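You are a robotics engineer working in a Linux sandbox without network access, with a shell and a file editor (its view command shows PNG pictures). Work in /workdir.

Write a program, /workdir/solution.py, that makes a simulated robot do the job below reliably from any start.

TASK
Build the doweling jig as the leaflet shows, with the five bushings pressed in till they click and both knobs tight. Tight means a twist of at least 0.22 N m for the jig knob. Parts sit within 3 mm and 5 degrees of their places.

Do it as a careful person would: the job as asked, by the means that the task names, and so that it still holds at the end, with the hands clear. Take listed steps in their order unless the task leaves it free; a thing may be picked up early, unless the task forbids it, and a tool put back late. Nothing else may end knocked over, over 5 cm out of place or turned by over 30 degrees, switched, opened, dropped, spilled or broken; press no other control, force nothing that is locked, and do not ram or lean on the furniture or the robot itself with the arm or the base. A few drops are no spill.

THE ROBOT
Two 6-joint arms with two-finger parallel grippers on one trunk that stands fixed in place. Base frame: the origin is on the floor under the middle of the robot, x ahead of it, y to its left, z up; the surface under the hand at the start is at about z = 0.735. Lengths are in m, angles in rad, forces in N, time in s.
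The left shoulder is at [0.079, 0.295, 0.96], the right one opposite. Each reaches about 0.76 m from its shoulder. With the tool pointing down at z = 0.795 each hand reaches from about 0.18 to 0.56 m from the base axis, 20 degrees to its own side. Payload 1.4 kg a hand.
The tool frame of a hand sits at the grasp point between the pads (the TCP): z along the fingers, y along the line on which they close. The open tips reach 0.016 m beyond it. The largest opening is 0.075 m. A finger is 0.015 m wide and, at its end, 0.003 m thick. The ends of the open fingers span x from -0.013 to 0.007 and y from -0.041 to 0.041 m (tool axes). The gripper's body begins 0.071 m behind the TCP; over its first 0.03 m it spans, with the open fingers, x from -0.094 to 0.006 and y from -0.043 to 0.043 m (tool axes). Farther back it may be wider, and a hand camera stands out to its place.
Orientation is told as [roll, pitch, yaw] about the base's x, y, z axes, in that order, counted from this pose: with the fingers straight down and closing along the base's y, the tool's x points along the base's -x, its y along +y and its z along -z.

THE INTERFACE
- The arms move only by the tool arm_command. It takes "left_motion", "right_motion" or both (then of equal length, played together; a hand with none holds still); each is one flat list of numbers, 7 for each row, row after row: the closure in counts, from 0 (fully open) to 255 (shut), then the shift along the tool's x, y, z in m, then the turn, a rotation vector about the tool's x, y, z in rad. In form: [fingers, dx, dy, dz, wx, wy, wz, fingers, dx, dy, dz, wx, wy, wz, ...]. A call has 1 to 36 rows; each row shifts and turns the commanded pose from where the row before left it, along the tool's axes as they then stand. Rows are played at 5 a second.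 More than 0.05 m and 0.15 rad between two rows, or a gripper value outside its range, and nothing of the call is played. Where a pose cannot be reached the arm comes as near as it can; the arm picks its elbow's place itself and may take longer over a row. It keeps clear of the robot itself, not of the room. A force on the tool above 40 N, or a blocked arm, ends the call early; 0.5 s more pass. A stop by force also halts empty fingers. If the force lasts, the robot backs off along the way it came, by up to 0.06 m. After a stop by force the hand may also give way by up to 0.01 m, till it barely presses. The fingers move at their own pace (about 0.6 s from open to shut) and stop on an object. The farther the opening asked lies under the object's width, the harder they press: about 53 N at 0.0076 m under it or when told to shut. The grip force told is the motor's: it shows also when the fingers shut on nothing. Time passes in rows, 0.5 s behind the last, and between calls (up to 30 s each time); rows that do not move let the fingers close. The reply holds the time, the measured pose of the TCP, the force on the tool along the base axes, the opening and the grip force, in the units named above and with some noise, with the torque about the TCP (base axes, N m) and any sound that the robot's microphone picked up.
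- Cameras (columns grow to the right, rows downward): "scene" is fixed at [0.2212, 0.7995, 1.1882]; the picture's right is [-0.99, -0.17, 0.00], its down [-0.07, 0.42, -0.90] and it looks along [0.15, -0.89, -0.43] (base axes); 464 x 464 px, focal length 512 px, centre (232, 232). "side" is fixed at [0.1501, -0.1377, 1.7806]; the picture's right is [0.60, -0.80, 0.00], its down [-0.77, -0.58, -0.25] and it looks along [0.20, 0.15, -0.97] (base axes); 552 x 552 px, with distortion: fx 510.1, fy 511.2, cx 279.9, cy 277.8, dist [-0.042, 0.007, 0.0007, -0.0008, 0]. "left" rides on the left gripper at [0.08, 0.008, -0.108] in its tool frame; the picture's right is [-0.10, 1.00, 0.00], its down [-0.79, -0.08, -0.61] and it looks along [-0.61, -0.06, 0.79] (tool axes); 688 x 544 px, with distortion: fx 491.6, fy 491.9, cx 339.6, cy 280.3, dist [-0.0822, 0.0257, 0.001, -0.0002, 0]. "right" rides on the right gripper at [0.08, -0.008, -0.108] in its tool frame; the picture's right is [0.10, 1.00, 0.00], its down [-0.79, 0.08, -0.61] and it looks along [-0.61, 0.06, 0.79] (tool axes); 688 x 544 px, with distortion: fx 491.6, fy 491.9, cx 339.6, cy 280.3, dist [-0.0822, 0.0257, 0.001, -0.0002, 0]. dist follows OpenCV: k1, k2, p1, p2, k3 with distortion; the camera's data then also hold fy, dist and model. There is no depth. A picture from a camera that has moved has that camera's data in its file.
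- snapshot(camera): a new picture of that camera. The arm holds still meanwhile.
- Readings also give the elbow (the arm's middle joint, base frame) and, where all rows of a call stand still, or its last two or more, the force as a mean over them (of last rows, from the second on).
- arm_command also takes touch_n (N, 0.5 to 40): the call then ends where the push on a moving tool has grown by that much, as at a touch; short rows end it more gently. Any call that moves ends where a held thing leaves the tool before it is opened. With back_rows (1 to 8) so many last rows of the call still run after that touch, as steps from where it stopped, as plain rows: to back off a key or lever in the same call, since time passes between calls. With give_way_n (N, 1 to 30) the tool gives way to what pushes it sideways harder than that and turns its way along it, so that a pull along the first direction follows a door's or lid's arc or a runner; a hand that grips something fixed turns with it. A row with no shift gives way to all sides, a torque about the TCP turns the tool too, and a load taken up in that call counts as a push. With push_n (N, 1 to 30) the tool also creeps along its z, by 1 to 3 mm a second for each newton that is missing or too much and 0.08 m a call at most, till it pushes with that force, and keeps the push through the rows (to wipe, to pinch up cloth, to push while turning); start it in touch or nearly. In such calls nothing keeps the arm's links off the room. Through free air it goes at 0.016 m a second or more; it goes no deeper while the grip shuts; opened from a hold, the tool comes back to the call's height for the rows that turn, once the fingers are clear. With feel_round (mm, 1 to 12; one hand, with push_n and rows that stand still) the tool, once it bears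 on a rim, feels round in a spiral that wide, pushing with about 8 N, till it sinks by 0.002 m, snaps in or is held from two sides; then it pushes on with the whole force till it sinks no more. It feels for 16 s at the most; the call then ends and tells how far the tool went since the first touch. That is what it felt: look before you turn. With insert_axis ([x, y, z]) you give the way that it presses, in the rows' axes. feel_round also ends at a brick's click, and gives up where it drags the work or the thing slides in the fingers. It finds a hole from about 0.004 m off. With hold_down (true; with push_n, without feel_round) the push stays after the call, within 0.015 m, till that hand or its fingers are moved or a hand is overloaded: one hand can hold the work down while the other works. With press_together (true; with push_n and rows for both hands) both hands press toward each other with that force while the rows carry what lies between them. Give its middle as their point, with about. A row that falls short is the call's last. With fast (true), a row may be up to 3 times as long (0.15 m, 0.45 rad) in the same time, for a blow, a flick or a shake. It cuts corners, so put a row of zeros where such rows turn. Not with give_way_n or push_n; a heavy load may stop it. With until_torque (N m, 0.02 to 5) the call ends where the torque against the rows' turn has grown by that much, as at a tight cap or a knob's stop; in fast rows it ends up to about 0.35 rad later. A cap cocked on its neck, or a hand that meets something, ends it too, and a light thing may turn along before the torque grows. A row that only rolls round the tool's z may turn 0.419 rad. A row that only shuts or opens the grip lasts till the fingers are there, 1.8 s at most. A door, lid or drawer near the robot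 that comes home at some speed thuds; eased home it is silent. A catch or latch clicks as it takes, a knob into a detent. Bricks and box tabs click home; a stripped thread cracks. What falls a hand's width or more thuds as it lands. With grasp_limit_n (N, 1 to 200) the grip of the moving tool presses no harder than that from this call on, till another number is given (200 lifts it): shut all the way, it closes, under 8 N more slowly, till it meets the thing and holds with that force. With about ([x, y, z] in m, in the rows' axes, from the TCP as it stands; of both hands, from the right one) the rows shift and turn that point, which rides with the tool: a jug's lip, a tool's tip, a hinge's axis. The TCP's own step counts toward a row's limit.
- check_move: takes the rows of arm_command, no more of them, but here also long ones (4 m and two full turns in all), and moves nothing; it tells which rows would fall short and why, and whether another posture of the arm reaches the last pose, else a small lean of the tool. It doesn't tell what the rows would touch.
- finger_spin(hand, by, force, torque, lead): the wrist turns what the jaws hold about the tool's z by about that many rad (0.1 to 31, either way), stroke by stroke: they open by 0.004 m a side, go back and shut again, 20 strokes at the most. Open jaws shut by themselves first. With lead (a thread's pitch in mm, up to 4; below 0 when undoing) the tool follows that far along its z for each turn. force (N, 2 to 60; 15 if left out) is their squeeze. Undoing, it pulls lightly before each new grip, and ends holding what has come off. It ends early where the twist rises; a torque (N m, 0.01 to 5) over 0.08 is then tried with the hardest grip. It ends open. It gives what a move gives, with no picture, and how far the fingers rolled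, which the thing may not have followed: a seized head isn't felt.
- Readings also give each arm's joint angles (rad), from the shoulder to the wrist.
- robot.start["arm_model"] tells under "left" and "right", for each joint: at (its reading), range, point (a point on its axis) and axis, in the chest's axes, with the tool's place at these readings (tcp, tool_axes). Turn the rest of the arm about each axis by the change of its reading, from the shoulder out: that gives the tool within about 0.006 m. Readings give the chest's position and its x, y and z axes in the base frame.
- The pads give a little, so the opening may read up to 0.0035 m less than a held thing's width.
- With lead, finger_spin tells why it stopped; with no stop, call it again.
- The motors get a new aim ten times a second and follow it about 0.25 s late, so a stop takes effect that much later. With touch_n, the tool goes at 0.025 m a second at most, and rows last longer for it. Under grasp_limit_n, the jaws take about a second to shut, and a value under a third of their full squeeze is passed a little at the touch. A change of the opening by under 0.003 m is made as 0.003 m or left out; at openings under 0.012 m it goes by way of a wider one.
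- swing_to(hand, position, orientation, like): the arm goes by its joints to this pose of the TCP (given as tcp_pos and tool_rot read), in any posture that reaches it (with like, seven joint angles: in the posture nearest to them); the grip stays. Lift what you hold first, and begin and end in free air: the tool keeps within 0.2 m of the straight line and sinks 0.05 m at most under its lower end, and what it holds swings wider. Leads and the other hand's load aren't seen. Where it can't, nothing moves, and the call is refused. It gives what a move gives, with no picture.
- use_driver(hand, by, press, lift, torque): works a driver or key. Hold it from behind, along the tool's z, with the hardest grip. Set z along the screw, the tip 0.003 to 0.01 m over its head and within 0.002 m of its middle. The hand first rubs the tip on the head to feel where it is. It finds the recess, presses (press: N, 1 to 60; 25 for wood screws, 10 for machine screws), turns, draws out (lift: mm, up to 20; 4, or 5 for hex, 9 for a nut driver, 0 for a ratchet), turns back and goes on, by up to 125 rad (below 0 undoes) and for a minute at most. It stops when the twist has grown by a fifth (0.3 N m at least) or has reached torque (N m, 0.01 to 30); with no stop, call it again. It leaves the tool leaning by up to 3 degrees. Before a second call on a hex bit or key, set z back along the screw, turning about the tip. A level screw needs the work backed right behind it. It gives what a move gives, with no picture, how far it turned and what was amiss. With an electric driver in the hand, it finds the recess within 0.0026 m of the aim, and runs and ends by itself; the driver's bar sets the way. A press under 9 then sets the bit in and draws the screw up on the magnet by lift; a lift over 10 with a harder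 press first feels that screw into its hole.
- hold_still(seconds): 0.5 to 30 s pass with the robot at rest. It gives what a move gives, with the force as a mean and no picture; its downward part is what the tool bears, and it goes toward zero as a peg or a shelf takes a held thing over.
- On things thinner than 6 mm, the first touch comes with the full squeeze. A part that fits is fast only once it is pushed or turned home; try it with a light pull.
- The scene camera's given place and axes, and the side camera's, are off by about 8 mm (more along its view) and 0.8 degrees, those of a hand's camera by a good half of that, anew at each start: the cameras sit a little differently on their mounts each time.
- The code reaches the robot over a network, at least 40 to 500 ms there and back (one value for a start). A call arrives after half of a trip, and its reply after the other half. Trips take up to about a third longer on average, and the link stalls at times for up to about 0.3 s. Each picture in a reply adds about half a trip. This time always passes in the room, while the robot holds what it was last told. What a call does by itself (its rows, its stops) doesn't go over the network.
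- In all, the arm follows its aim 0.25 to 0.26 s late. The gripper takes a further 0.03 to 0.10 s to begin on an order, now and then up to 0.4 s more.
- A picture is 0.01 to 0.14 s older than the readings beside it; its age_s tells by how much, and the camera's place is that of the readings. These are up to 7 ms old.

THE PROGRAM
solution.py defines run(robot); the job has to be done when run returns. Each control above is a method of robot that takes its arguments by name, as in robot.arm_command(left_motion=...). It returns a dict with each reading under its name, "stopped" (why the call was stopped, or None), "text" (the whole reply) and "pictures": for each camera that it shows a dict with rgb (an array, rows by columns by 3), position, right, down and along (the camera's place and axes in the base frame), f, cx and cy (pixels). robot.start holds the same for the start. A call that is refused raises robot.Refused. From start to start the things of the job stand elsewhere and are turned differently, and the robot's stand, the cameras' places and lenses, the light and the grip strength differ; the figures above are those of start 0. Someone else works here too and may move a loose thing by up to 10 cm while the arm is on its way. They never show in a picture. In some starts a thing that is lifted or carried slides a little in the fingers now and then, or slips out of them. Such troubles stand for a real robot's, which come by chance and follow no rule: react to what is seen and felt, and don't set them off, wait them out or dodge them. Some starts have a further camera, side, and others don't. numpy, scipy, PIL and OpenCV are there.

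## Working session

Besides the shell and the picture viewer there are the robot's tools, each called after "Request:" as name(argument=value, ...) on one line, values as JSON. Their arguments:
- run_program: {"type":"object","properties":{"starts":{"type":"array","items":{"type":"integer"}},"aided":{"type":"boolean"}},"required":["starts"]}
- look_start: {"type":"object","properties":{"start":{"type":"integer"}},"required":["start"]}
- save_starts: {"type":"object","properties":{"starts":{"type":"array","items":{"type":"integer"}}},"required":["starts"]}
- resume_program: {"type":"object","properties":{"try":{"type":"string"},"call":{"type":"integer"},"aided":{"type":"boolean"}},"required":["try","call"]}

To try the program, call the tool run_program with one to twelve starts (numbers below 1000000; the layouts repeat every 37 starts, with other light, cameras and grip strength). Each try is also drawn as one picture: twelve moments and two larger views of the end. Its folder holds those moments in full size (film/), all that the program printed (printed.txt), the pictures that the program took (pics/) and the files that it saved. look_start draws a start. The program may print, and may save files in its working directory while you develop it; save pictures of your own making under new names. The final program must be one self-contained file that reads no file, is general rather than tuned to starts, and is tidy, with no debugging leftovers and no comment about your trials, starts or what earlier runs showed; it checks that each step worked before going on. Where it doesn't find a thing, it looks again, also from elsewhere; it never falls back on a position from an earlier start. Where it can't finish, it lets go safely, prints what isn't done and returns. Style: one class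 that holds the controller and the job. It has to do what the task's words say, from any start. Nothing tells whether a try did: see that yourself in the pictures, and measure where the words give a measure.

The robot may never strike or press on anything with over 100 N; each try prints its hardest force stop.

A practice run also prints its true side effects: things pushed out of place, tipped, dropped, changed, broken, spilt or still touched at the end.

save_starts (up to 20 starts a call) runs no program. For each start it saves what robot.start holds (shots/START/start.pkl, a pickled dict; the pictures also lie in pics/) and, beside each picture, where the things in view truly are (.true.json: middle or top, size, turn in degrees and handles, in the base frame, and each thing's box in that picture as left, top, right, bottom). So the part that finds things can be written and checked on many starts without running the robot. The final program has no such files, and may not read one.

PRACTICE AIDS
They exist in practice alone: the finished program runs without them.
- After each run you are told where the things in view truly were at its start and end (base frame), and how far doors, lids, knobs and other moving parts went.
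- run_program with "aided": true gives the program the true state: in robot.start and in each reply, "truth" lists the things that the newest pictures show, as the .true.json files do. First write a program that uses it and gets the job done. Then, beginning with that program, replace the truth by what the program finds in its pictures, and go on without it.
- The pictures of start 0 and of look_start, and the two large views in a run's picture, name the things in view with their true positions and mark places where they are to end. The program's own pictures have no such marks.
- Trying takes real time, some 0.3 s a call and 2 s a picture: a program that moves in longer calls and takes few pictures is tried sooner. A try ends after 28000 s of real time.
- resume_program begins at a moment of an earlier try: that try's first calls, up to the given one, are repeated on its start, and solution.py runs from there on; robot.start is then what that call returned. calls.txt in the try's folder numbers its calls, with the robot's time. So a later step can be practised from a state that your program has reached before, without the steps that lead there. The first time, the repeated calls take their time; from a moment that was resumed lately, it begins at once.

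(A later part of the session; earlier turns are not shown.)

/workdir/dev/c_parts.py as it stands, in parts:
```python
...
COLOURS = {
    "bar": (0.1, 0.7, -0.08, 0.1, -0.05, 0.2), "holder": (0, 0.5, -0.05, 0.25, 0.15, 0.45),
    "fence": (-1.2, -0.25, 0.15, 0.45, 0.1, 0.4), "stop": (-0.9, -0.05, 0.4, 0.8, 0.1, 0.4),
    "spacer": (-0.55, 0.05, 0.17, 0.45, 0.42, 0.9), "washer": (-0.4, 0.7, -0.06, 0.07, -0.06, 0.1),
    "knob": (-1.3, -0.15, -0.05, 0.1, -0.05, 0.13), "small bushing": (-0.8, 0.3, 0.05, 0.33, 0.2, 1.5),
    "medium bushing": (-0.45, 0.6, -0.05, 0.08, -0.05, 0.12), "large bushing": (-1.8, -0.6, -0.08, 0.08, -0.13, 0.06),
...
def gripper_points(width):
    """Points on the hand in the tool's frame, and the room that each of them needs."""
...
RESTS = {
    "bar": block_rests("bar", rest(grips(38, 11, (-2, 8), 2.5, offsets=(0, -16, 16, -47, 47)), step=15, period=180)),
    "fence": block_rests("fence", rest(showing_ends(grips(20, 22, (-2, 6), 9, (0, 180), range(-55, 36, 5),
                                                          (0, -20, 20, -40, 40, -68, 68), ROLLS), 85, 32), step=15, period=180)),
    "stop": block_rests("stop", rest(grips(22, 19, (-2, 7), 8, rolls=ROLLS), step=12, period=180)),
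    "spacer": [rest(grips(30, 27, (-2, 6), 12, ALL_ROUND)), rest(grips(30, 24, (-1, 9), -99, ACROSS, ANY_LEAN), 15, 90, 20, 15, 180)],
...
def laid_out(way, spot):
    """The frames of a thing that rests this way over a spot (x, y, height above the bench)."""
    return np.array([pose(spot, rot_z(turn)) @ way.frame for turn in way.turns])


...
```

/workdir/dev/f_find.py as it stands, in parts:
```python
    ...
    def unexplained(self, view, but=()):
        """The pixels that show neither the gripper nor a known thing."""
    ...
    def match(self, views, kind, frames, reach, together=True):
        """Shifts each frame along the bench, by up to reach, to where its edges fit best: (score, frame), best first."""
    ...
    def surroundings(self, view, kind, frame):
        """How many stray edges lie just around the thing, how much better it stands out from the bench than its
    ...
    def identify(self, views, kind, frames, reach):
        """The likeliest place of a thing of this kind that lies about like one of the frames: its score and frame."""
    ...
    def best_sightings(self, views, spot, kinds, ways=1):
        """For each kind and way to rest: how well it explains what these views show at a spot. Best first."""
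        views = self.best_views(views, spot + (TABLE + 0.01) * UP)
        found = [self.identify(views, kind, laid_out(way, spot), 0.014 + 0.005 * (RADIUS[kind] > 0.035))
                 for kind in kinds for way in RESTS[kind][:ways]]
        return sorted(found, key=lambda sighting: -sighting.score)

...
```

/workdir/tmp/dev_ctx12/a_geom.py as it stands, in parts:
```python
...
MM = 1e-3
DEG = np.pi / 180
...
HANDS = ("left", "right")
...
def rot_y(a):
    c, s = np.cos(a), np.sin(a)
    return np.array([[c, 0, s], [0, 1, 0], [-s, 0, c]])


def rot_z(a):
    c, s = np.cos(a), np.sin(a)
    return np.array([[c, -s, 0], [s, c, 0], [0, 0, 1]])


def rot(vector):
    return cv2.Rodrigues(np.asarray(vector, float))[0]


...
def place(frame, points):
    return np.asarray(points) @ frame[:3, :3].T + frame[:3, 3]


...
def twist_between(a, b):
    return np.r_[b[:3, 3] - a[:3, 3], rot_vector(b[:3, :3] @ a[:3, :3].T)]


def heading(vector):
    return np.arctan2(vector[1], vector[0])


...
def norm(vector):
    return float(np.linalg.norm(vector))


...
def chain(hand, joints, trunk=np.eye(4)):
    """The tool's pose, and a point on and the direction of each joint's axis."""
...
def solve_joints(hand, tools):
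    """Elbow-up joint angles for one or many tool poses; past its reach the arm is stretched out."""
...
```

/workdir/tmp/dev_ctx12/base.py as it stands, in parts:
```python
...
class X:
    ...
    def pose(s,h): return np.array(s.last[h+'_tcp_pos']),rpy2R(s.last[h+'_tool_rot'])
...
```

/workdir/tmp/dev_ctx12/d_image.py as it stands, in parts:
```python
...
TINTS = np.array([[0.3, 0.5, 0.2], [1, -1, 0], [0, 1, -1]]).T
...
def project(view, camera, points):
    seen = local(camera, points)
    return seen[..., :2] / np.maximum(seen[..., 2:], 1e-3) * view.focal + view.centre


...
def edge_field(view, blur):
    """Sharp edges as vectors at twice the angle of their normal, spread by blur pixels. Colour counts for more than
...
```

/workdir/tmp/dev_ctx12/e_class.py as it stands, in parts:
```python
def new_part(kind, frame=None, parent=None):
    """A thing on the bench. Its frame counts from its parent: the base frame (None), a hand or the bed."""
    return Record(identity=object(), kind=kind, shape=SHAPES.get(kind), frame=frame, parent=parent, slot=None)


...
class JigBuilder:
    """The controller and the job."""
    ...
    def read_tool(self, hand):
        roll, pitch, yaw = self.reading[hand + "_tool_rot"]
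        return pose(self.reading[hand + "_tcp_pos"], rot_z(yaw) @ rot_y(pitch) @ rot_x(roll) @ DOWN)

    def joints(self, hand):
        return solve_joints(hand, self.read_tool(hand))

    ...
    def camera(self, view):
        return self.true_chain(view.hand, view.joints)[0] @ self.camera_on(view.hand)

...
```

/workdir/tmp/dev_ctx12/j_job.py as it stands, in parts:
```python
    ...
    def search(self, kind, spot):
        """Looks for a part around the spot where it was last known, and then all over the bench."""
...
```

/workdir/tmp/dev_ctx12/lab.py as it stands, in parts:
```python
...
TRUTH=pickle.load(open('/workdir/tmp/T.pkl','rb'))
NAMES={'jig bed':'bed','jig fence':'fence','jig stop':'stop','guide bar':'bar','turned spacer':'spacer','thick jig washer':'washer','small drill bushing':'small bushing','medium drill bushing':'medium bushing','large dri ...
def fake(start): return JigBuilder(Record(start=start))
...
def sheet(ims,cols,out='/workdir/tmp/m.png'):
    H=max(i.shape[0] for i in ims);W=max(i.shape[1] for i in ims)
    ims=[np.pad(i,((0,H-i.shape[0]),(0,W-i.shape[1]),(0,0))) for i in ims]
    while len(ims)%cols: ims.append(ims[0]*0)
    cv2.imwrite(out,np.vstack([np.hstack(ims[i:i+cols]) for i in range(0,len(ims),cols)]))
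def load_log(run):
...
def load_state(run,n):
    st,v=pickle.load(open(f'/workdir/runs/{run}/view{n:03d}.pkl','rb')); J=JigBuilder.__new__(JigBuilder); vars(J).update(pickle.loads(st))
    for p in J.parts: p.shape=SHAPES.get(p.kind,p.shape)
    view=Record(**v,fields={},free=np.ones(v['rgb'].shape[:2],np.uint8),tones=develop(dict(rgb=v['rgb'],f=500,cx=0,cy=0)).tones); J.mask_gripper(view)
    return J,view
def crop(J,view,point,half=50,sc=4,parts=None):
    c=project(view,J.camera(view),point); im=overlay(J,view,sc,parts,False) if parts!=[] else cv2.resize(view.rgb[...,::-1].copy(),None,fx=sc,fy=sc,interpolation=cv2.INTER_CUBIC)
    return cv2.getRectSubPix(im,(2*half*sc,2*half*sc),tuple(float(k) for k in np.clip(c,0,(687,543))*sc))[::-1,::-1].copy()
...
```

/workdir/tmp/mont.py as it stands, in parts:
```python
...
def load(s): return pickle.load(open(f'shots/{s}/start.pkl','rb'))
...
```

```bash
cd /workdir; export OMP_NUM_THREADS=1; cat > tmp/lead4.py <<'E'
exec(open('/workdir/dev/lab.py').read())
def leads(run):
    L=load_log(run); J=JigBuilder.__new__(JigBuilder); J.reading=L[0][3]; cmd={h:J.read_tool(h) for h in HANDS}
    for n,call,kw,o in L[1:]:
        if 'left_tcp_pos' not in o: continue
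        before={h:J.read_tool(h) for h in HANDS}; J.reading=o
        for h in HANDS:
            if h+'_motion' in kw:
                R=np.reshape(kw[h+'_motion'],(-1,7))[:,1:]; c0=cmd[h]
                for r in R: cmd[h]=cmd[h]@pose(r[:3],rot(r[3:]))
                ref=before[h] if o['stopped'] else J.read_tool(h)
                yield n,h,R,twist_between(ref,cmd[h]),solve_joints(h,cmd[h])-solve_joints(h,ref),o,twist_between(before[h],J.read_tool(h)),solve_joints(h,ref)
                if o['stopped'] or 'out of reach' in o['text']: cmd[h]=J.read_tool(h)
if __name__=='__main__':
  for run in sys.argv[1:]:
    print(run)
    for n,h,R,t,dq,o,mv,q in leads(run):
        if o[h+'_gripper_width']<0.005 and norm(t[:3])>0.03: print(n,h[0],len(R),'lead',t[:3]*1000,round(norm(t[:3])*1000),f'{norm(t[3:]):.2f}','dq',dq,o[h+'_force'],'mv',round(norm(mv[:3])*1000,1),(o['stopped'] or '')[:50],'snap'*('snap' in o['text']))
E
python3 tmp/lead4.py 024_start114 | head -24; python3 tmp/lead4.py 023_start55 | head -24;  grep -h "blocked" runs/0*/notes.txt | sed 's/^\[[^]]*\]//' | sed 's/[0-9.]\+/N/g' | cut -c1-110 | sort | uniq -c; grep -c blocked runs/0*/notes.txt | grep -v ":0"
```

```text
024_start114
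338 r 5 lead [-34.96 -15.12 -50.06] 63 0.18 dq [ 0.    0.05  0.03  0.09  0.03 -0.02] [-1.0, -0.5, 6.3] mv 3.6  
339 r 5 lead [-76.33 -34.12 -94.72] 126 0.37 dq [ 0.    0.11  0.07  0.18  0.06 -0.04] [0.4, -0.4, 0.6] mv 5.9 stopped in row 5 (right hand): the arm was blocked 
350 r 5 lead [-30.73 -18.78 -49.16] 61 0.18 dq [-0.    0.06  0.03  0.09 -0.03  0.02] [0.8, 0.8, 6.4] mv 4.4  
351 r 5 lead [-69.22 -41.16 -93.39] 123 0.37 dq [-0.    0.11  0.06  0.18 -0.07  0.03] [-0.4, 1.0, 0.9] mv 7.7 stopped in row 5 (right hand): the arm was blocked 
361 r 5 lead [-32.13 -19.3  -49.73] 62 0.18 dq [-0.    0.06  0.03  0.1  -0.02  0.02] [1.9, 1.3, 8.4] mv 3.9  
362 r 5 lead [-71.31 -41.75 -94.21] 125 0.37 dq [-0.    0.11  0.06  0.19 -0.05  0.03] [0.1, 0.0, 0.0] mv 6.9 stopped in row 5 (right hand): the arm was blocked 
373 r 5 lead [-34.89 -15.93 -50.19] 63 0.18 dq [ 0.    0.05  0.04  0.09  0.02 -0.02] [1.7, 1.0, 8.6] mv 3.8  
374 r 5 lead [-76.45 -35.52 -94.91] 127 0.38 dq [ 0.    0.11  0.07  0.19  0.05 -0.04] [-0.8, -0.9, 0.9] mv 6.8 stopped in row 5 (right hand): the arm was blocked 
386 l 5 lead [-31.95  20.54 -57.01] 69 0.20 dq [ 0.    0.05  0.03  0.11 -0.03  0.01] [0.2, -0.6, 8.3] mv 4.4  
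387 l 5 lead [ -71.38   44.78 -108.78] 138 0.40 dq [ 0.    0.11  0.07  0.21 -0.06  0.03] [-0.9, 0.4, 0.8] mv 7.6 stopped in row 5 (left hand): the arm was blocked  
400 l 5 lead [-29.92  25.66 -55.1 ] 68 0.19 dq [ 0.    0.05  0.04  0.1   0.03 -0.02] [2.4, -2.7, 8.6] mv 6.6  
401 l 5 lead [ -69.45   52.67 -105.27] 137 0.40 dq [ 0.    0.11  0.08  0.2   0.04 -0.04] [-0.5, 0.6, -0.5] mv 7.5 stopped in row 5 (left hand): the arm was blocked  
413 r 5 lead [-31.5  -20.8  -53.07] 65 0.19 dq [-0.    0.05  0.03  0.1  -0.04  0.01] [1.1, 0.5, 6.3] mv 5.4  
414 r 5 lead [ -73.32  -44.38 -100.81] 132 0.39 dq [-0.    0.11  0.07  0.2  -0.09  0.02] [-0.3, -0.4, 0.0] mv 7.7 stopped in row 5 (right hand): the arm was blocked 
425 l 5 lead [-30.76  20.84 -53.82] 65 0.19 dq [ 0.    0.05  0.03  0.1  -0.01  0.02] [1.0, -0.6, 8.4] mv 6.1  
426 l 5 lead [ -69.59   45.44 -103.91] 133 0.39 dq [ 0.    0.11  0.07  0.2  -0.02  0.04] [-0.1, 0.2, 0.6] mv 9.0 stopped in row 5 (left hand): the arm was blocked  
023_start55
262 r 4 lead [-20.93  -0.36 -34.29] 40 0.12 dq [ 0.    0.05  0.02  0.02  0.07 -0.  ] [-0.1, 0.8, 7.8] mv 2.5  
263 r 4 lead [-44.69  -1.5  -65.96] 80 0.24 dq [-0.    0.1   0.05  0.05  0.14 -0.  ] [-0.2, 0.9, 16.7] mv 2.1  
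264 r 4 lead [-63.69  -2.32 -86.36] 107 0.32 dq [-0.    0.13  0.06  0.06  0.2  -0.01] [-0.1, -0.2, 21.4] mv 2.7  snap
313 r 4 lead [-14.73 -10.39 -33.28] 38 0.11 dq [ 0.    0.05  0.02  0.01 -0.07 -0.  ] [0.0, -0.7, 8.2] mv 2.8  
314 r 4 lead [-31.94 -22.78 -64.63] 76 0.22 dq [ 0.    0.09  0.06  0.01 -0.14 -0.01] [-0.3, -0.7, 15.1] mv 1.5  
315 r 3 lead [-45.45 -33.01 -84.86] 102 0.30 dq [ 0.    0.12  0.07  0.03 -0.2  -0.01] [-1.3, -0.5, 21.5] mv 2.6  snap
328 r 14 lead [ 129.59 -250.98   69.28] 291 0.61 dq [-0.59 -0.15 -0.    0.13 -0.01 -0.02] [-0.4, -0.2, -0.3] mv 104.2 stopped in row 6 (right hand): the held thing left 
368 r 4 lead [-26.29 -19.51 -56.23] 65 0.19 dq [ 0.    0.08  0.04  0.01 -0.13 -0.  ] [0.4, -0.4, 14.6] mv 1.7  
369 r 3 lead [-39.12 -28.65 -75.93] 90 0.26 dq [-0.    0.12  0.06  0.02 -0.18  0.  ] [1.2, 0.6, 21.4] mv 2.4  snap
423 r 4 lead [-12.01  -8.27 -29.32] 33 0.09 dq [ 0.    0.04  0.03 -0.   -0.06 -0.  ] [0.6, -0.5, 8.4] mv 1.9  
424 r 4 lead [-26.3  -17.5  -56.52] 65 0.17 dq [-0.    0.09  0.05 -0.01 -0.12 -0.  ] [0.0, -1.3, 14.8] mv 1.7  
425 r 3 lead [-38.4  -24.42 -74.8 ] 88 0.24 dq [ 0.    0.12  0.07 -0.01 -0.16  0.  ] [-1.1, -0.3, 21.1] mv 2.0  snap
476 r 4 lead [-16.2   -7.23 -28.55] 34 0.09 dq [-0.    0.04  0.03  0.01 -0.05 -0.  ] [-0.2, 0.1, 6.3] mv 2.6  
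477 r 4 lead [-35.55 -14.65 -54.62] 67 0.20 dq [ 0.    0.09  0.05  0.03 -0.11 -0.  ] [0.5, 0.1, 15.6] mv 2.1  
478 r 3 lead [-49.91 -22.41 -71.42] 90 0.27 dq [-0.    0.12  0.06  0.04 -0.16  0.  ] [0.5, -0.5, 21.2] mv 3.3  snap
      3    ! arm_command stopped in row N (left hand): the arm was blocked (hand on something outside); the commanded 
      2    ! arm_command stopped in row N (left hand): the arm was blocked; the commanded pose is now the measured one
      5    ! arm_command stopped in row N (right hand): the arm was blocked (hand on something outside); the commanded
runs/024_start114/notes.txt:8
runs/024_start143/notes.txt:2
```

```bash
cd /workdir; export OMP_NUM_THREADS=1; cat tmp/raw.py tmp/ov.py; ls runs/024_start117/view* | head -5; python3 tmp/raw.py 024_start117:22 024_start117:90
```

```text
# raw.py run:n ... -> tmp/m.png (plain pictures, upright)
exec(open('/workdir/dev/lab.py').read())
ims=[]
for a in sys.argv[1:]:
    run,n=a.split(':'); st,v=pickle.load(open(f'/workdir/runs/{run}/view{int(n):03d}.pkl','rb')); ims.append(v['rgb'][::-1,::-1,::-1].copy())
sheet(ims,2)
exec(open('/workdir/dev/lab.py').read())
ims=[]
for a in sys.argv[1:]:
    run,n=a.split(':'); J,v=load_state(run,int(n)); ims.append(overlay(J,v))
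sheet(ims,min(2,len(ims)))
runs/024_start117/view022.pkl
runs/024_start117/view025.pkl
runs/024_start117/view048.pkl
runs/024_start117/view051.pkl
runs/024_start117/view055.pkl
```

View /workdir/tmp/m.png

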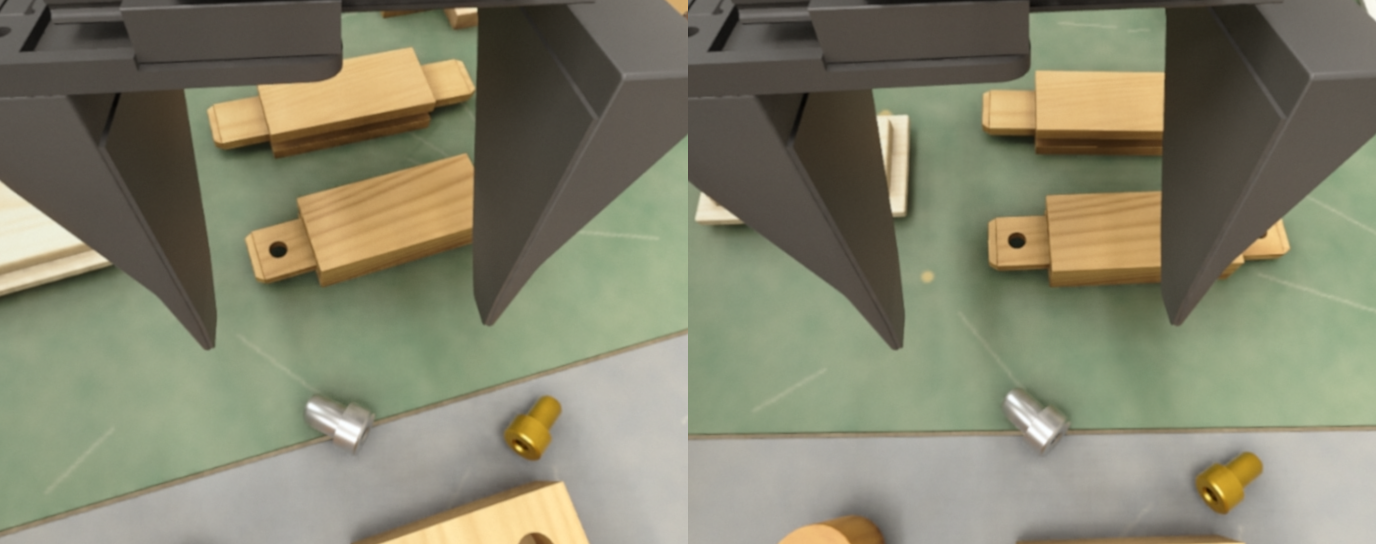

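```bash
cd /workdir; export OMP_NUM_THREADS=1; cat > tmp/f1.py <<'E'
exec(open('/workdir/dev/lab.py').read())
for n in (22,48,90):
    J,v=load_state('024_start117',n); v.unexplained=J.unexplained(v)
    b=J.best_sightings([v],np.array([.41,.23,0]),['medium bushing'])[0]
    print(n,b.score,J.match([v],b.kind,[b.frame],2.5*MM,False)[0][0],J.surroundings(v,b.kind,b.frame),COLOURS[b.kind])
    c=np.log(cv2.blur(v.rgb,(3,3))[::-1,::-1]+8.)@TINTS
    print('  mat',np.median(c[330:400,20:160],(0,1)),'bench',np.median(c[500:540,100:200],(0,1)),'gripper',np.median(c[10:60,150:300],(0,1)),np.median(c[90:200,90:140],(0,1)))
E
python3 tmp/f1.py; ls tmp/*.py | tr '\n' ' '; cat tmp/evr.sh; sed -n 1,60p tmp/ev.py
```

```text
22 0.36439217517439493 0.3591266337216984 [ 0.23  0.11 -0.04  0.01  0.02] (-0.45, 0.6, -0.05, 0.08, -0.05, 0.12)
  mat [ 5.06 -0.09  0.19] bench [5.17 0.01 0.04] gripper [4.42 0.07 0.09] [4.08 0.1  0.18]
48 0.36335260648063533 0.3556702273960853 [ 0.24  0.12 -0.04  0.01  0.02] (-0.45, 0.6, -0.05, 0.08, -0.05, 0.12)
  mat [ 5.06 -0.09  0.2 ] bench [5.17 0.01 0.03] gripper [4.41 0.07 0.09] [4.07 0.1  0.19]
90 0.3204940646248945 0.3251270945282579 [ 0.24  0.1  -0.06  0.01  0.02] (-0.45, 0.6, -0.05, 0.08, -0.05, 0.12)
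  mat [ 5.07 -0.09  0.2 ] bench [4.97 0.04 0.06] gripper [4.42 0.08 0.1 ] [4.06 0.11 0.2 ]
tmp/b1.py tmp/bedmove.py tmp/c1.py tmp/c2.py tmp/c3.py tmp/c4.py tmp/c5.py tmp/cal1.py tmp/cmp.py tmp/crop.py tmp/db.py tmp/db2.py tmp/dims.py tmp/e1.py tmp/e10.py tmp/e11.py tmp/e12.py tmp/e13.py tmp/e14.py tmp/e15.py tmp/e2.py tmp/e3.py tmp/e4.py tmp/e5.py tmp/e6.py tmp/e7.py tmp/e70.py tmp/e71.py tmp/e72.py tmp/e73.py tmp/e74.py tmp/e75.py tmp/e76.py tmp/e77.py tmp/e78.py tmp/e8.py tmp/e9.py tmp/ed.py tmp/ev.py tmp/evf.py tmp/evs.py tmp/evv.py tmp/f1.py tmp/fe.py tmp/fe2.py tmp/fing.py tmp/fing2.py tmp/fit.py tmp/fit2.py tmp/fl.py tmp/held.py tmp/held2.py tmp/hfit.py tmp/hover.py tmp/hull.py tmp/hy.py tmp/jumps.py tmp/kn.py tmp/lay.py tmp/lay2.py tmp/lead.py tmp/lead2.py tmp/lead3.py tmp/lead4.py tmp/lean.py tmp/mk1.py tmp/mkdata.py tmp/mont.py tmp/ov.py tmp/over1.py tmp/p1.py tmp/p2.py tmp/p3.py tmp/p4.py tmp/p5.py tmp/p6.py tmp/p7.py tmp/p8.py tmp/q1.py tmp/q2.py tmp/q3.py tmp/q4.py tmp/q5.py tmp/q6.py tmp/raw.py tmp/rel.py tmp/resets.py tmp/seat.py tmp/sfm.py tmp/show.py tmp/slips.py tmp/surv.py tmp/sy.py tmp/t.py tmp/t1.py tmp/t10.py tmp/t11.py tmp/t12.py tmp/t13.py tmp/t14.py tmp/t15.py tmp/t16.py tmp/t17.py tmp/t2.py tmp/t20.py tmp/t21.py tmp/t22.py tmp/t3.py tmp/t4.py tmp/t5.py tmp/t6.py tmp/t7.py tmp/t8.py tmp/t9.py tmp/tab.py tmp/tr.py export OMP_NUM_THREADS=1 OPENCV_FOR_THREADS_NUM=1; cd /workdir; python3 tmp/ev.py $1 0 $2 & python3 tmp/ev.py $1 1 $2; wait; python3 tmp/evs.py $1
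# ev.py tag part(0/1) [kinds-filter]
exec(open('/workdir/dev/lab.py').read())
tag,half=sys.argv[1],int(sys.argv[2]); only=sys.argv[3] if len(sys.argv)>3 else ''
if os.path.exists('/workdir/tmp/over.py'): exec(open('/workdir/tmp/over.py').read())
KINDS=[k for k in RESTS if k not in FOOTPRINTS and (not only or k[:2] in only.split(','))]
out=[]; t0=time.time()
for f in sorted(glob.glob('/workdir/tmp/data/*.pkl'))[half::2]:
    for i,item in enumerate(pickle.load(open(f,'rb'))):
        J,V,L=unpack(item); rnd=np.random.default_rng(i)
        for spot,label,yaw,tilt in L:
            if only and label!='-' and label not in KINDS: continue
            if only and label=='-' and rnd.random()<0.5: continue
            spot=spot+np.r_[rnd.normal(0,.002,2),0]
            views=J.best_views(V,spot+(TABLE+.01)*UP)
            for k in KINDS:
                way=RESTS[k][0]
                r=J.identify(views,k,laid_out(way,spot),0.011)
                e=wrap(heading(r.frame[:3,2])-yaw-np.pi) if 'bushing' in k and k[0]!='l' else wrap(heading(r.frame[:3,0])-yaw-np.pi/2,np.pi) if k=='stop' else 0
                out.append(dict(f=f[-15:-4],i=i,spot=spot,close=len(V)==1,label=label,kind=k,score=r.score,err=abs(e)/DEG,frame=r.frame,feat=getattr(r,'feat',None),nv=len(views)))
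pickle.dump(out,open(f'/workdir/tmp/ev_{tag}_{half}.pkl','wb')); print('time',round(time.time()-t0))
```

```bash
cd /workdir; export OMP_NUM_THREADS=1; cat > tmp/f2.py <<'E'
exec(open('/workdir/dev/lab.py').read())
ims=[]
for n in (22,90):
    J,v=load_state('024_start117',n); v.unexplained=J.unexplained(v)
    b=J.best_sightings([v],np.array([.41,.23,0]),['medium bushing'])[0]
    p=new_part(b.kind,b.frame); ims.append(crop(J,v,b.frame[:3,3],55,4,[p])); print(b.frame[:3,3],heading(b.frame[:3,2])/DEG)
    c=project(v,J.camera(v),b.frame[:3,3]); e=np.linalg.norm(edge_field(v,0),axis=2)
    e=cv2.getRectSubPix((np.dstack([e]*3)*255).astype(np.uint8),(110,110),tuple(map(float,c)))[::-1,::-1]; ims.append(cv2.resize(e,None,fx=4,fy=4,interpolation=0))
    q=[p for p in J.parts if p.kind=='small bushing' and p.frame[1,3]>.15][0]; ims.append(crop(J,v,q.frame[:3,3],55,4,[q]))
    for dz in (-8,-4,0,4,8,12):
        r=J.identify([v],b.kind,laid_out(RESTS[b.kind][0],np.array([.41,.23,dz*MM])),0.014); print(dz,r.score,heading(r.frame[:3,2])/DEG)
sheet(ims,3)
E
python3 tmp/f2.py
```

```text
[0.41 0.23 0.74] -48.0
-8 0.38120032461127146 -45.0
-4 0.3761813381471154 -45.0
0 0.36439217517439493 -48.0
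4 0.36885935530847425 -48.0
8 0.32660313620884057 -48.0
12 0.2964989915402182 -50.99999999999999
[0.41 0.23 0.74] -48.0
-8 0.34399432118178286 -48.0
-4 0.3317481076135479 -48.0
0 0.3204940646248945 -48.0
4 0.3174000515215211 -48.0
8 0.2683064043351584 -48.0
12 0.2506862499685677 -48.0
```

View /workdir/tmp/m.png

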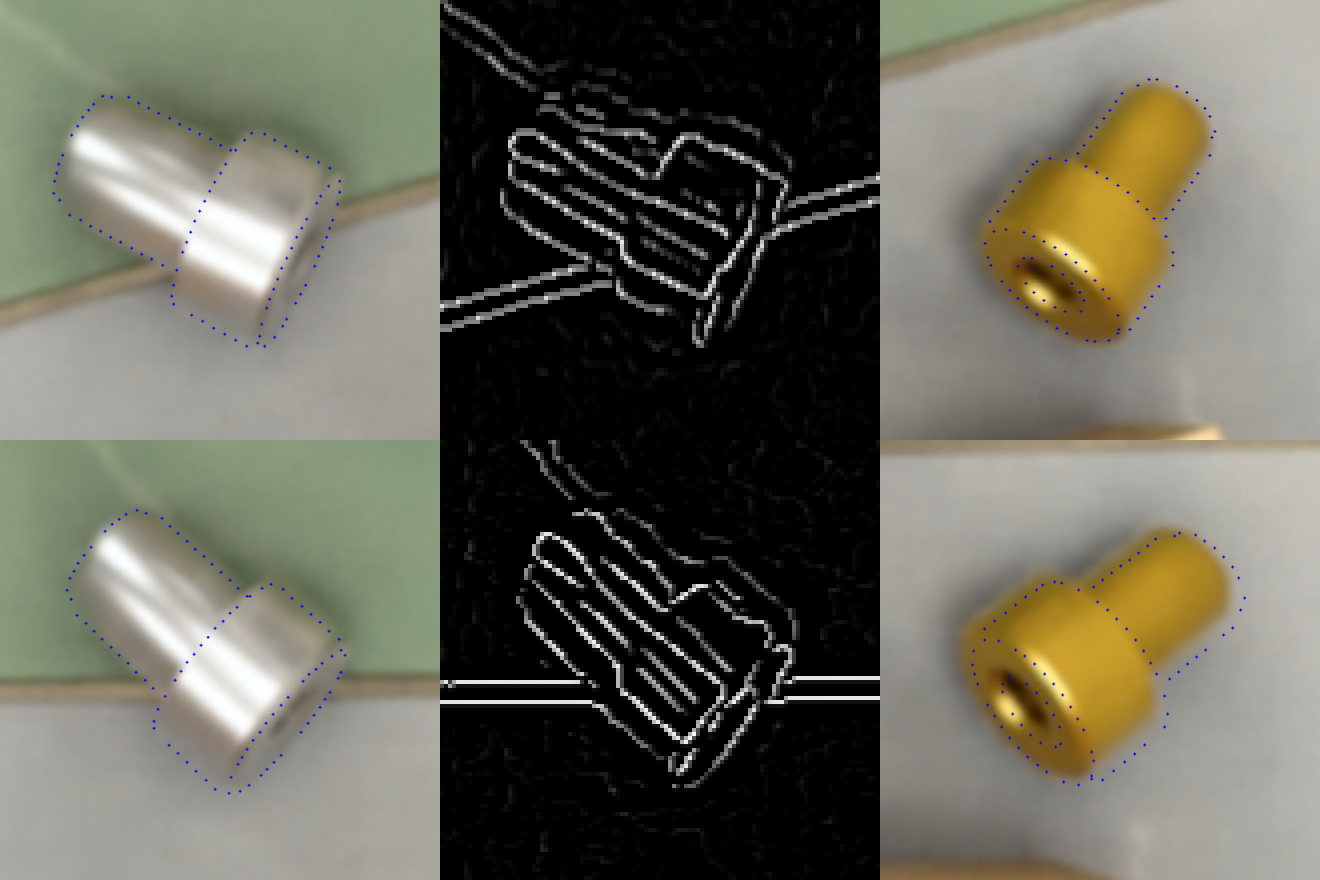

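```bash
cd /workdir; export OMP_NUM_THREADS=1; cat > tmp/f3.py <<'E'
exec(open('/workdir/dev/lab.py').read())
import re
T,F=[],[]
for d in sorted(glob.glob('/workdir/runs/0[12]*')):
    run=os.path.basename(d)
    if run<'019' or not os.path.exists(d+'/notes.txt'): continue
    s=int(run.split('start')[1])%37
    for l in open(d+'/notes.txt'):
        m=re.search(r"sightings \[\s*(\S+)\s+(\S+?)\s*\] \[\('(\w+) ?', ([\d.-]+)\)",l)
        if m:
            p=np.array([float(m[1]),float(m[2])]); n=int(l[1:].split()[0])
            t=[t for t in TRUTH[s] if NAMES.get(t['name'],'').startswith(m[3]) and norm(p-t['centre'][:2])<0.03]
            (T if t else F).append((float(m[4]),m[3][:3],run,n,tuple(p)))
print('true',[t[:2] for t in sorted(T)[:25]]); print('false'); [print(f) for f in sorted(F)[::-1][:40]]; print(len(T),len(F))
R=[]
for d in sorted(glob.glob('/workdir/runs/02*')):
    for l in open(d+'/notes.txt'):
        m=re.search(r"refind (medium bushing|washer) ([\d.-]+)",l)
        if m: R.append((float(m[2]),m[1][:3],os.path.basename(d)))
print(sorted(R)[:30],len(R))
E
python3 tmp/f3.py
```

```text
true [(0.29, 'med'), (0.32, 'med'), (0.33, 'med'), (0.35, 'med'), (0.35, 'med'), (0.36, 'med'), (0.37, 'med'), (0.45, 'med'), (0.49, 'med'), (0.53, 'med'), (0.56, 'med'), (0.56, 'med'), (0.56, 'med'), (0.58, 'med'), (0.61, 'med'), (0.63, 'med'), (0.63, 'med'), (0.65, 'med'), (0.66, 'med'), (0.67, 'med'), (0.69, 'med'), (0.75, 'med'), (0.77, 'sma'), (0.78, 'sma'), (0.8, 'med')]
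false
(1.37, 'sto', '023_start45', 39, (np.float64(0.54), np.float64(-0.4)))
(1.33, 'lar', '022_start25', 291, (np.float64(0.53), np.float64(-0.03)))
(1.27, 'spa', '023_start77', 160, (np.float64(0.4), np.float64(0.0)))
(1.26, 'sto', '023_start51', 31, (np.float64(0.45), np.float64(-0.34)))
(1.26, 'spa', '024_start119', 148, (np.float64(0.3), np.float64(0.07)))
(1.26, 'spa', '022_start31', 125, (np.float64(0.33), np.float64(0.01)))
(1.18, 'sto', '023_start55', 31, (np.float64(0.46), np.float64(-0.37)))
(1.18, 'sto', '023_start49', 39, (np.float64(0.48), np.float64(-0.32)))
(1.11, 'sto', '023_start50', 39, (np.float64(0.43), np.float64(-0.29)))
(1.09, 'sto', '024_start125', 27, (np.float64(0.43), np.float64(-0.31)))
(1.06, 'sto', '023_start53', 39, (np.float64(0.29), np.float64(-0.35)))
(1.05, 'spa', '021_start18', 97, (np.float64(0.44), np.float64(0.06)))
(1.05, 'lar', '023_start55', 335, (np.float64(0.45), np.float64(0.1)))
(1.02, 'sto', '022_start48', 27, (np.float64(0.58), np.float64(-0.35)))
(1.01, 'med', '022_start28', 385, (np.float64(0.68), np.float64(0.03)))
(0.96, 'sma', '024_start116', 235, (np.float64(0.35), np.float64(0.18)))
(0.93, 'kno', '024_start116', 783, (np.float64(0.41), np.float64(-0.38)))
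(0.91, 'sma', '022_start25', 215, (np.float64(0.33), np.float64(0.14)))
(0.8, 'sma', '022_start33', 444, (np.float64(0.52), np.float64(0.06)))
(0.74, 'spa', '023_start3', 138, (np.float64(0.53), np.float64(0.31)))
(0.7, 'med', '023_start65', 457, (np.float64(0.69), np.float64(0.06)))
(0.68, 'kno', '021_start19', 680, (np.float64(0.43), np.float64(0.18)))
(0.64, 'kno', '021_start19', 872, (np.float64(0.4), np.float64(0.1)))
(0.63, 'kno', '021_start19', 841, (np.float64(0.44), np.float64(0.18)))
(0.63, 'kno', '021_start19', 831, (np.float64(0.44), np.float64(0.18)))
(0.45, 'kno', '021_start19', 676, (np.float64(0.44), np.float64(0.19)))
(0.36, 'med', '023_start71', 314, (np.float64(0.31), np.float64(-0.06)))
(0.28, 'med', '023_start71', 304, (np.float64(0.32), np.float64(0.1)))
(0.26, 'med', '023_start71', 314, (np.float64(0.29), np.float64(-0.21)))
(0.25, 'med', '023_start71', 359, (np.float64(0.28), np.float64(-0.36)))
(0.25, 'kno', '021_start19', 676, (np.float64(0.26), np.float64(0.01)))
(0.24, 'med', '023_start71', 621, (np.float64(0.28), np.float64(-0.37)))
(0.23, 'med', '023_start71', 314, (np.float64(0.31), np.float64(-0.12)))
(0.23, 'med', '023_start71', 314, (np.float64(0.31), np.float64(-0.15)))
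(0.22, 'med', '024_start117', 63, (np.float64(0.18), np.float64(-0.47)))
(0.22, 'med', '023_start71', 663, (np.float64(0.28), np.float64(-0.43)))
(0.22, 'med', '023_start71', 507, (np.float64(0.32), np.float64(0.09)))
(0.21, 'med', '023_start71', 631, (np.float64(0.33), np.float64(0.13)))
(0.21, 'med', '023_start71', 504, (np.float64(0.3), np.float64(-0.09)))
(0.2, 'med', '024_start117', 456, (np.float64(0.26), np.float64(0.35)))
32 43Traceback (most recent call last):
  File "/workdir/tmp/f3.py", line 17, in <module>
    for l in open(d+'/notes.txt'):
             ~~~~^^^^^^^^^^^^^^^^
FileNotFoundError: [Errno 2] No such file or directory: '/workdir/runs/020_start11/notes.txt'
```

```bash
cd /workdir; grep -h "refind \(medium bushing\|washer\|knob\|small\|large\)" runs/02[1-4]_*/notes.txt | sed 's/.*refind //; s/ TRUE.*//' | awk '{print $NF, $1}' | sort -n | head -24 | tr '\n' ';'; echo; grep -h "refind medium" runs/02[1-4]_*/notes.txt | wc -l; for s in 119 140; do grep -B8 -A3 "MISHAP \(the left arm\|something\)" runs/024_start$s/notes.txt | grep -v " sight " | cut -c1-330; echo; done; grep -v " sight " runs/024_start143/notes.txt | grep -B12 -m1 "MISHAP" | cut -c1-200
```

```text
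-1.0 large;-1.0 medium;-1.0 small;0.1 knob;0.21 knob;0.24 small;0.25 knob;0.26 small;0.33 knob;0.36 knob;0.43 small;0.46 medium;0.5 medium;0.5 medium;0.51 medium;0.53 medium;0.54 medium;0.56 washer;0.57 medium;0.57 washer;0.58 medium;0.59 medium;0.59 small;0.6 medium;
104
[346 581s]   feed 4 calls from [-0.54 -0.44 19.88] [-0.09  0.18  0.55] to [0.05 0.13 5.5 ] [-0.9, -0.3, 1.2] TRUE [0.478, -0.106, 0.83] y-170.0 t1
[346 581s]    track medium bushing bias [0. 0.] 19.9 18.7 S(-1.3,2.3)6.3 5.5
[352 595s] MISHAP the left arm was stopped on its way

[462 761s] == checkpoint washer
[462 761s] plan washer right cost 0.9 stage False lean 30>30 roll 0 aslant 1 1s
[465 768s]   refind washer 0.97 TRUE [0.186, -0.139, 0.739] y137.0 t0
[466 769s]   ! arm_command None ['the right forearm leant on something, up to 4 N']
[467 770s]   ! arm_command None ['the right forearm leant on something, up to 4 N']
[468 771s]   picked washer width 34.2/26 0.0
[468 771s] MISHAP something is in the way of the right hand
[470 773s] plan washer right cost 3.6 stage False lean 15>15 roll 0 aslant 1 2s
[473 776s]   refind washer 0.97 TRUE [0.186, -0.139, 0.739] y137.0 t0
[479 783s]   picked washer width 24.7/26 57.9

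[241 380s]   feed 5 calls from [ 0.27 -0.53 19.29] [0.13 0.2  0.04] to [0.8  1.52 5.97] [-0.9, 0.2, 2.2] TRUE [0.382, 0.023, 0.828] y-154.0 t1
[241 380s]    track small bushing bias [0. 0.] 18.8 18.4 S(-0.3,1.7)12.0 5.9 6.0
[251 394s]   press 8 [0.5, -0.9, 7.5] [-1.06 -0.39 -1.09] lean 0
[252 395s]   press 16 [1.0, -1.2, 15.7] [-1.74 -0.59 -2.28] lean 0
[253 396s]   press 22 [0.6, -0.9, 20.0] [-2.12 -0.77 -3.77] lean 0
[254 397s]   ! arm_command None ['heard: snap']
[254 397s]   press 27 [0.1, -0.1, 24.5] [-3.76  0.2  -6.51] lean 0
[255 399s] == checkpoint medium bushing
[255 399s] plan medium bushing left cost 2.0 stage False lean 39>40 roll 0 aslant 0 3s
[257 407s]   ! arm_command None ['the left forearm leant on something, up to 14 N']
[258 408s]   ! arm_command None ['the left forearm leant on something, up to 7 N']
[258 408s]   picked medium bushing width 42.2/20 0.0
[258 408s] MISHAP something is in the way of the left hand
```

View /workdir/runs/024_start143/film.png

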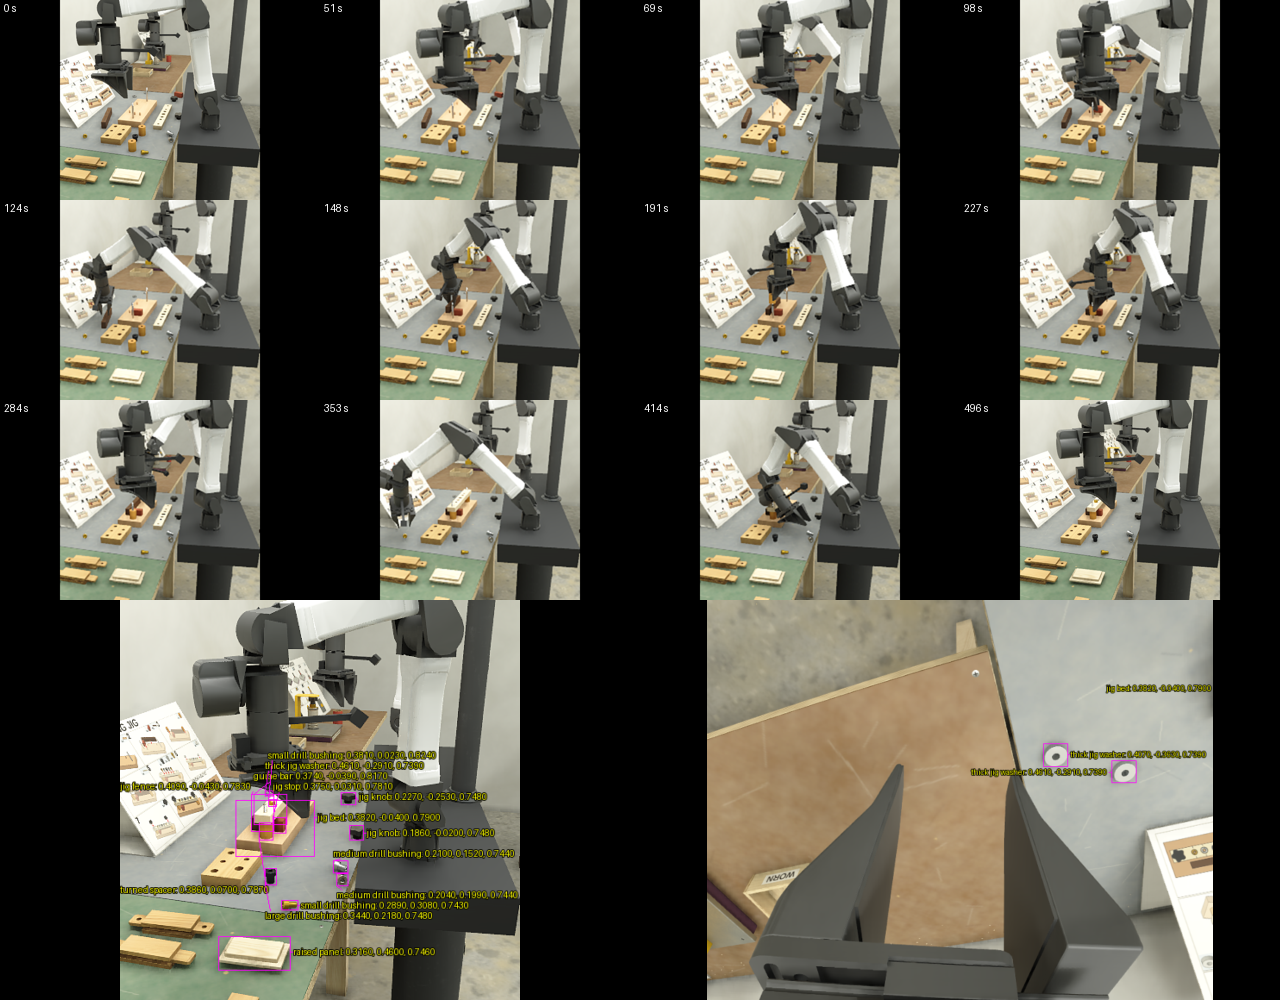

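```bash
cd /workdir; export OMP_NUM_THREADS=1; ls runs/024_start143/film runs/024_start140/film | head -40; cat > tmp/f4.py <<'E'
exec(open('/workdir/dev/lab.py').read())
import re
for run in ('024_start143','024_start140','023_start45','023_start49','023_start51'):
    L=load_log(run); J=JigBuilder.__new__(JigBuilder); k=0
    for n,call,kw,o in L[1:]:
        m=re.search(r'the (\w+) (\w+) leant on something, up to (\d+)',o['text'])
        if m:
            J.reading=o; h=m[1]; q=J.joints(h); t,P,D=chain(h,q); k+=1
            if k<4: print(run,n,m[0][4:],'\n  q',q/DEG,'tcp',t[:3,3]*1000,'z',t[:3,2],'\n  elbow',P[2]*1000,'j4',P[3]*1000,'j5',P[4]*1000,o[h+'_force'])
E
python3 tmp/f4.py; cat start0/pics/000_scene.json | head -c 600
```

```text
runs/024_start140/film:
00_0s.png
01_63s.png
02_102s.png
03_149s.png
04_215s.png
05_301s.png
06_461s.png
07_633s.png
08_823s.png
09_969s.png
10_1142s.png
11_1307s.png

runs/024_start143/film:
00_0s.png
01_51s.png
02_69s.png
03_98s.png
04_124s.png
05_148s.png
06_191s.png
07_227s.png
08_284s.png
09_353s.png
10_414s.png
11_496s.png
024_start143 257 left forearm leant on something, up to 14 
  q [-33.23  49.49   7.93 -22.53 -11.06  10.93] tcp [232.9 138.8 788.8] z [-0.57  0.15 -0.8 ] 
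  elbow [ 244.63  179.04 1131.48] j4 [397.26  79.04 957.33] j5 [361.85 102.24 896.63] [-1.0, 1.9, 3.5]
024_start143 258 left forearm leant on something, up to 7 
  q [-33.09  49.34   7.87 -22.61 -11.03  11.09] tcp [234.2 138.6 789.1] z [-0.57  0.14 -0.81] 
  elbow [ 244.56  179.74 1132.  ] j4 [397.97  79.77 958.52] j5 [362.77 102.71 897.61] [1.6, -0.1, 0.1]
024_start143 262 left forearm leant on something, up to 11 
  q [-33.18  48.89   8.76 -23.07 -11.14  10.94] tcp [231.6 139.6 789.3] z [-0.57  0.14 -0.81] 
  elbow [ 243.22  180.19 1133.58] j4 [395.35  80.71 958.7 ] j5 [360.19 103.7  897.78] [0.2, 0.5, 2.9]
024_start140 466 right forearm leant on something, up to 4 
  q [ 37.24  41.99  21.21 -37.41  12.   -19.22] tcp [ 206.9 -127.1  772.3] z [-0.46 -0.09 -0.88] 
  elbow [ 216.51 -181.01 1156.23] j4 [347.09 -81.73 964.61] j5 [ 321.47 -101.22  897.98] [1.4, 0.8, -0.1]
024_start140 467 right forearm leant on something, up to 4 
  q [ 37.45  41.81  21.7  -38.17  12.05 -19.13] tcp [ 206.1 -126.6  770.9] z [-0.46 -0.09 -0.88] 
  elbow [ 215.61 -180.81 1156.77] j4 [345.   -81.71 964.25] j5 [ 319.85 -100.97  897.37] [-0.3, 0.8, 1.0]
023_start45 223 right forearm leant on something, up to 4 
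  q [   9.66   50.36   34.71 -112.92  -72.88   25.32] tcp [ 401.1 -408.8  778.1] z [ 0.3  -0.92 -0.26] 
  elbow [ 280.13 -262.55 1128.42] j4 [ 359.83 -248.99  889.49] j5 [ 393.91 -243.19  824.06] [-2.6, 1.2, 5.9]
023_start49 84 right wrist leant on something, up to 11 
  q [ 23.16  47.15  18.15 -82.76 -57.42   1.  ] tcp [ 462.2 -280.8  773.4] z [ 0.48 -0.71 -0.51] 
  elbow [ 256.35 -216.   1139.53] j4 [ 400.58 -154.3   942.  ] j5 [ 420.99 -145.57  871.41] [-0.7, -0.3, 1.5]
023_start49 85 right wrist leant on something, up to 12 
  q [ 23.28  48.43  17.03 -83.53 -57.83   0.9 ] tcp [ 466.9 -278.6  769.6] z [ 0.49 -0.71 -0.51] 
  elbow [ 259.81 -214.04 1135.17] j4 [ 403.41 -152.27  937.22] j5 [ 424.49 -143.2   866.86] [-0.3, -0.4, 3.0]
023_start49 86 right wrist leant on something, up to 7 
  q [ 23.17  48.15  17.05 -83.57 -57.56   0.78] tcp [ 467.8 -278.5  770.6] z [ 0.49 -0.71 -0.51] 
  elbow [ 259.19 -214.76 1136.13] j4 [ 403.73 -152.91  938.87] j5 [ 425.16 -143.74  868.64] [0.3, 1.0, -1.3]
023_start51 220 right forearm leant on something, up to 5 
  q [ 41.04  73.28 -20.53 -86.62  68.18 -34.72] tcp [330.8 152.8 763.6] z [-0.45  0.84 -0.31] 
  elbow [ 265.79 -120.85 1035.94] j4 [413.64   7.87 877.21] j5 [444.74  34.95 815.76] [1.3, -0.5, -0.4]
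023_start51 221 right forearm leant on something, up to 4 
  q [ 41.06  73.07 -21.54 -85.49  70.84 -35.24] tcp [328.8 153.5 775.5] z [-0.48  0.83 -0.27] 
  elbow [ 265.53 -120.98 1036.86] j4 [415.87   9.97 882.35] j5 [447.04  37.12 820.96] [1.8, 2.2, 3.2]
{"position": [0.2212, 0.7995, 1.1882], "right": [-0.9859, -0.1673, 0.0], "down": [-0.0717, 0.4225, -0.9035], "along": [0.1511, -0.8908, -0.4285], "f": 511.8, "cx": 232.0, "cy": 232.0, "age_s": 0.022}
```

```bash
cd /workdir; export OMP_NUM_THREADS=1; cat > tmp/f5.py <<'E'
exec(open('/workdir/dev/lab.py').read())
ims=[]
for s in (0,6,3,5):
    f=f'/workdir/shots/{s}/start.pkl'
    if not os.path.exists(f): continue
    st=pickle.load(open(f,'rb')); J=fake(st); p=st['pictures']['scene']; cam=pose(p['position'],np.c_[p['right'],p['down'],p['along']])
    V=Record(focal=np.array([p['f']]*2),centre=np.array([p['cx'],p['cy']])); sc=3
    im=cv2.resize(p['rgb'][...,::-1].copy(),None,fx=sc,fy=sc,interpolation=cv2.INTER_CUBIC)
    q=J.joints('left'); t,P,D=chain('left',q); A=pose(P[4],rot_z(q[0])@rot_y(q[1]+q[2]+q[3])); print(q/DEG)
    def dot(x,c,r=2):
        for u in project(V,cam,np.reshape(x,(-1,3))): cv2.circle(im,tuple(int(k) for k in (u+.5)*sc),r,c,-1)
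    dot(P,(0,0,255),4); dot(t[:3,3],(0,0,255),4)
    a=np.linspace(0,2*np.pi,30)
    for x in (40,80): dot(place(A,np.c_[x+0*a,30*np.cos(a),30*np.sin(a)]*MM),(0,255,0),1)
    dot(place(t,gripper_points(.075)[0]),(255,255,0),2)
    c=project(V,cam,P[4])*sc; ims.append(cv2.getRectSubPix(im,(640,800),(float(c[0]),float(c[1]+150))))
sheet(ims[:2],2)
E
python3 tmp/f5.py
```

```text
[-13.16   9.21  -0.43  -8.83   0.3   13.05]
[-30.64  15.18  -8.17  -7.31   0.3   30.41]
[ 37.42   4.03   9.   -13.38   0.74 -37.42]
[-19.75  18.6   -3.23 -15.6    0.2   19.75]
```

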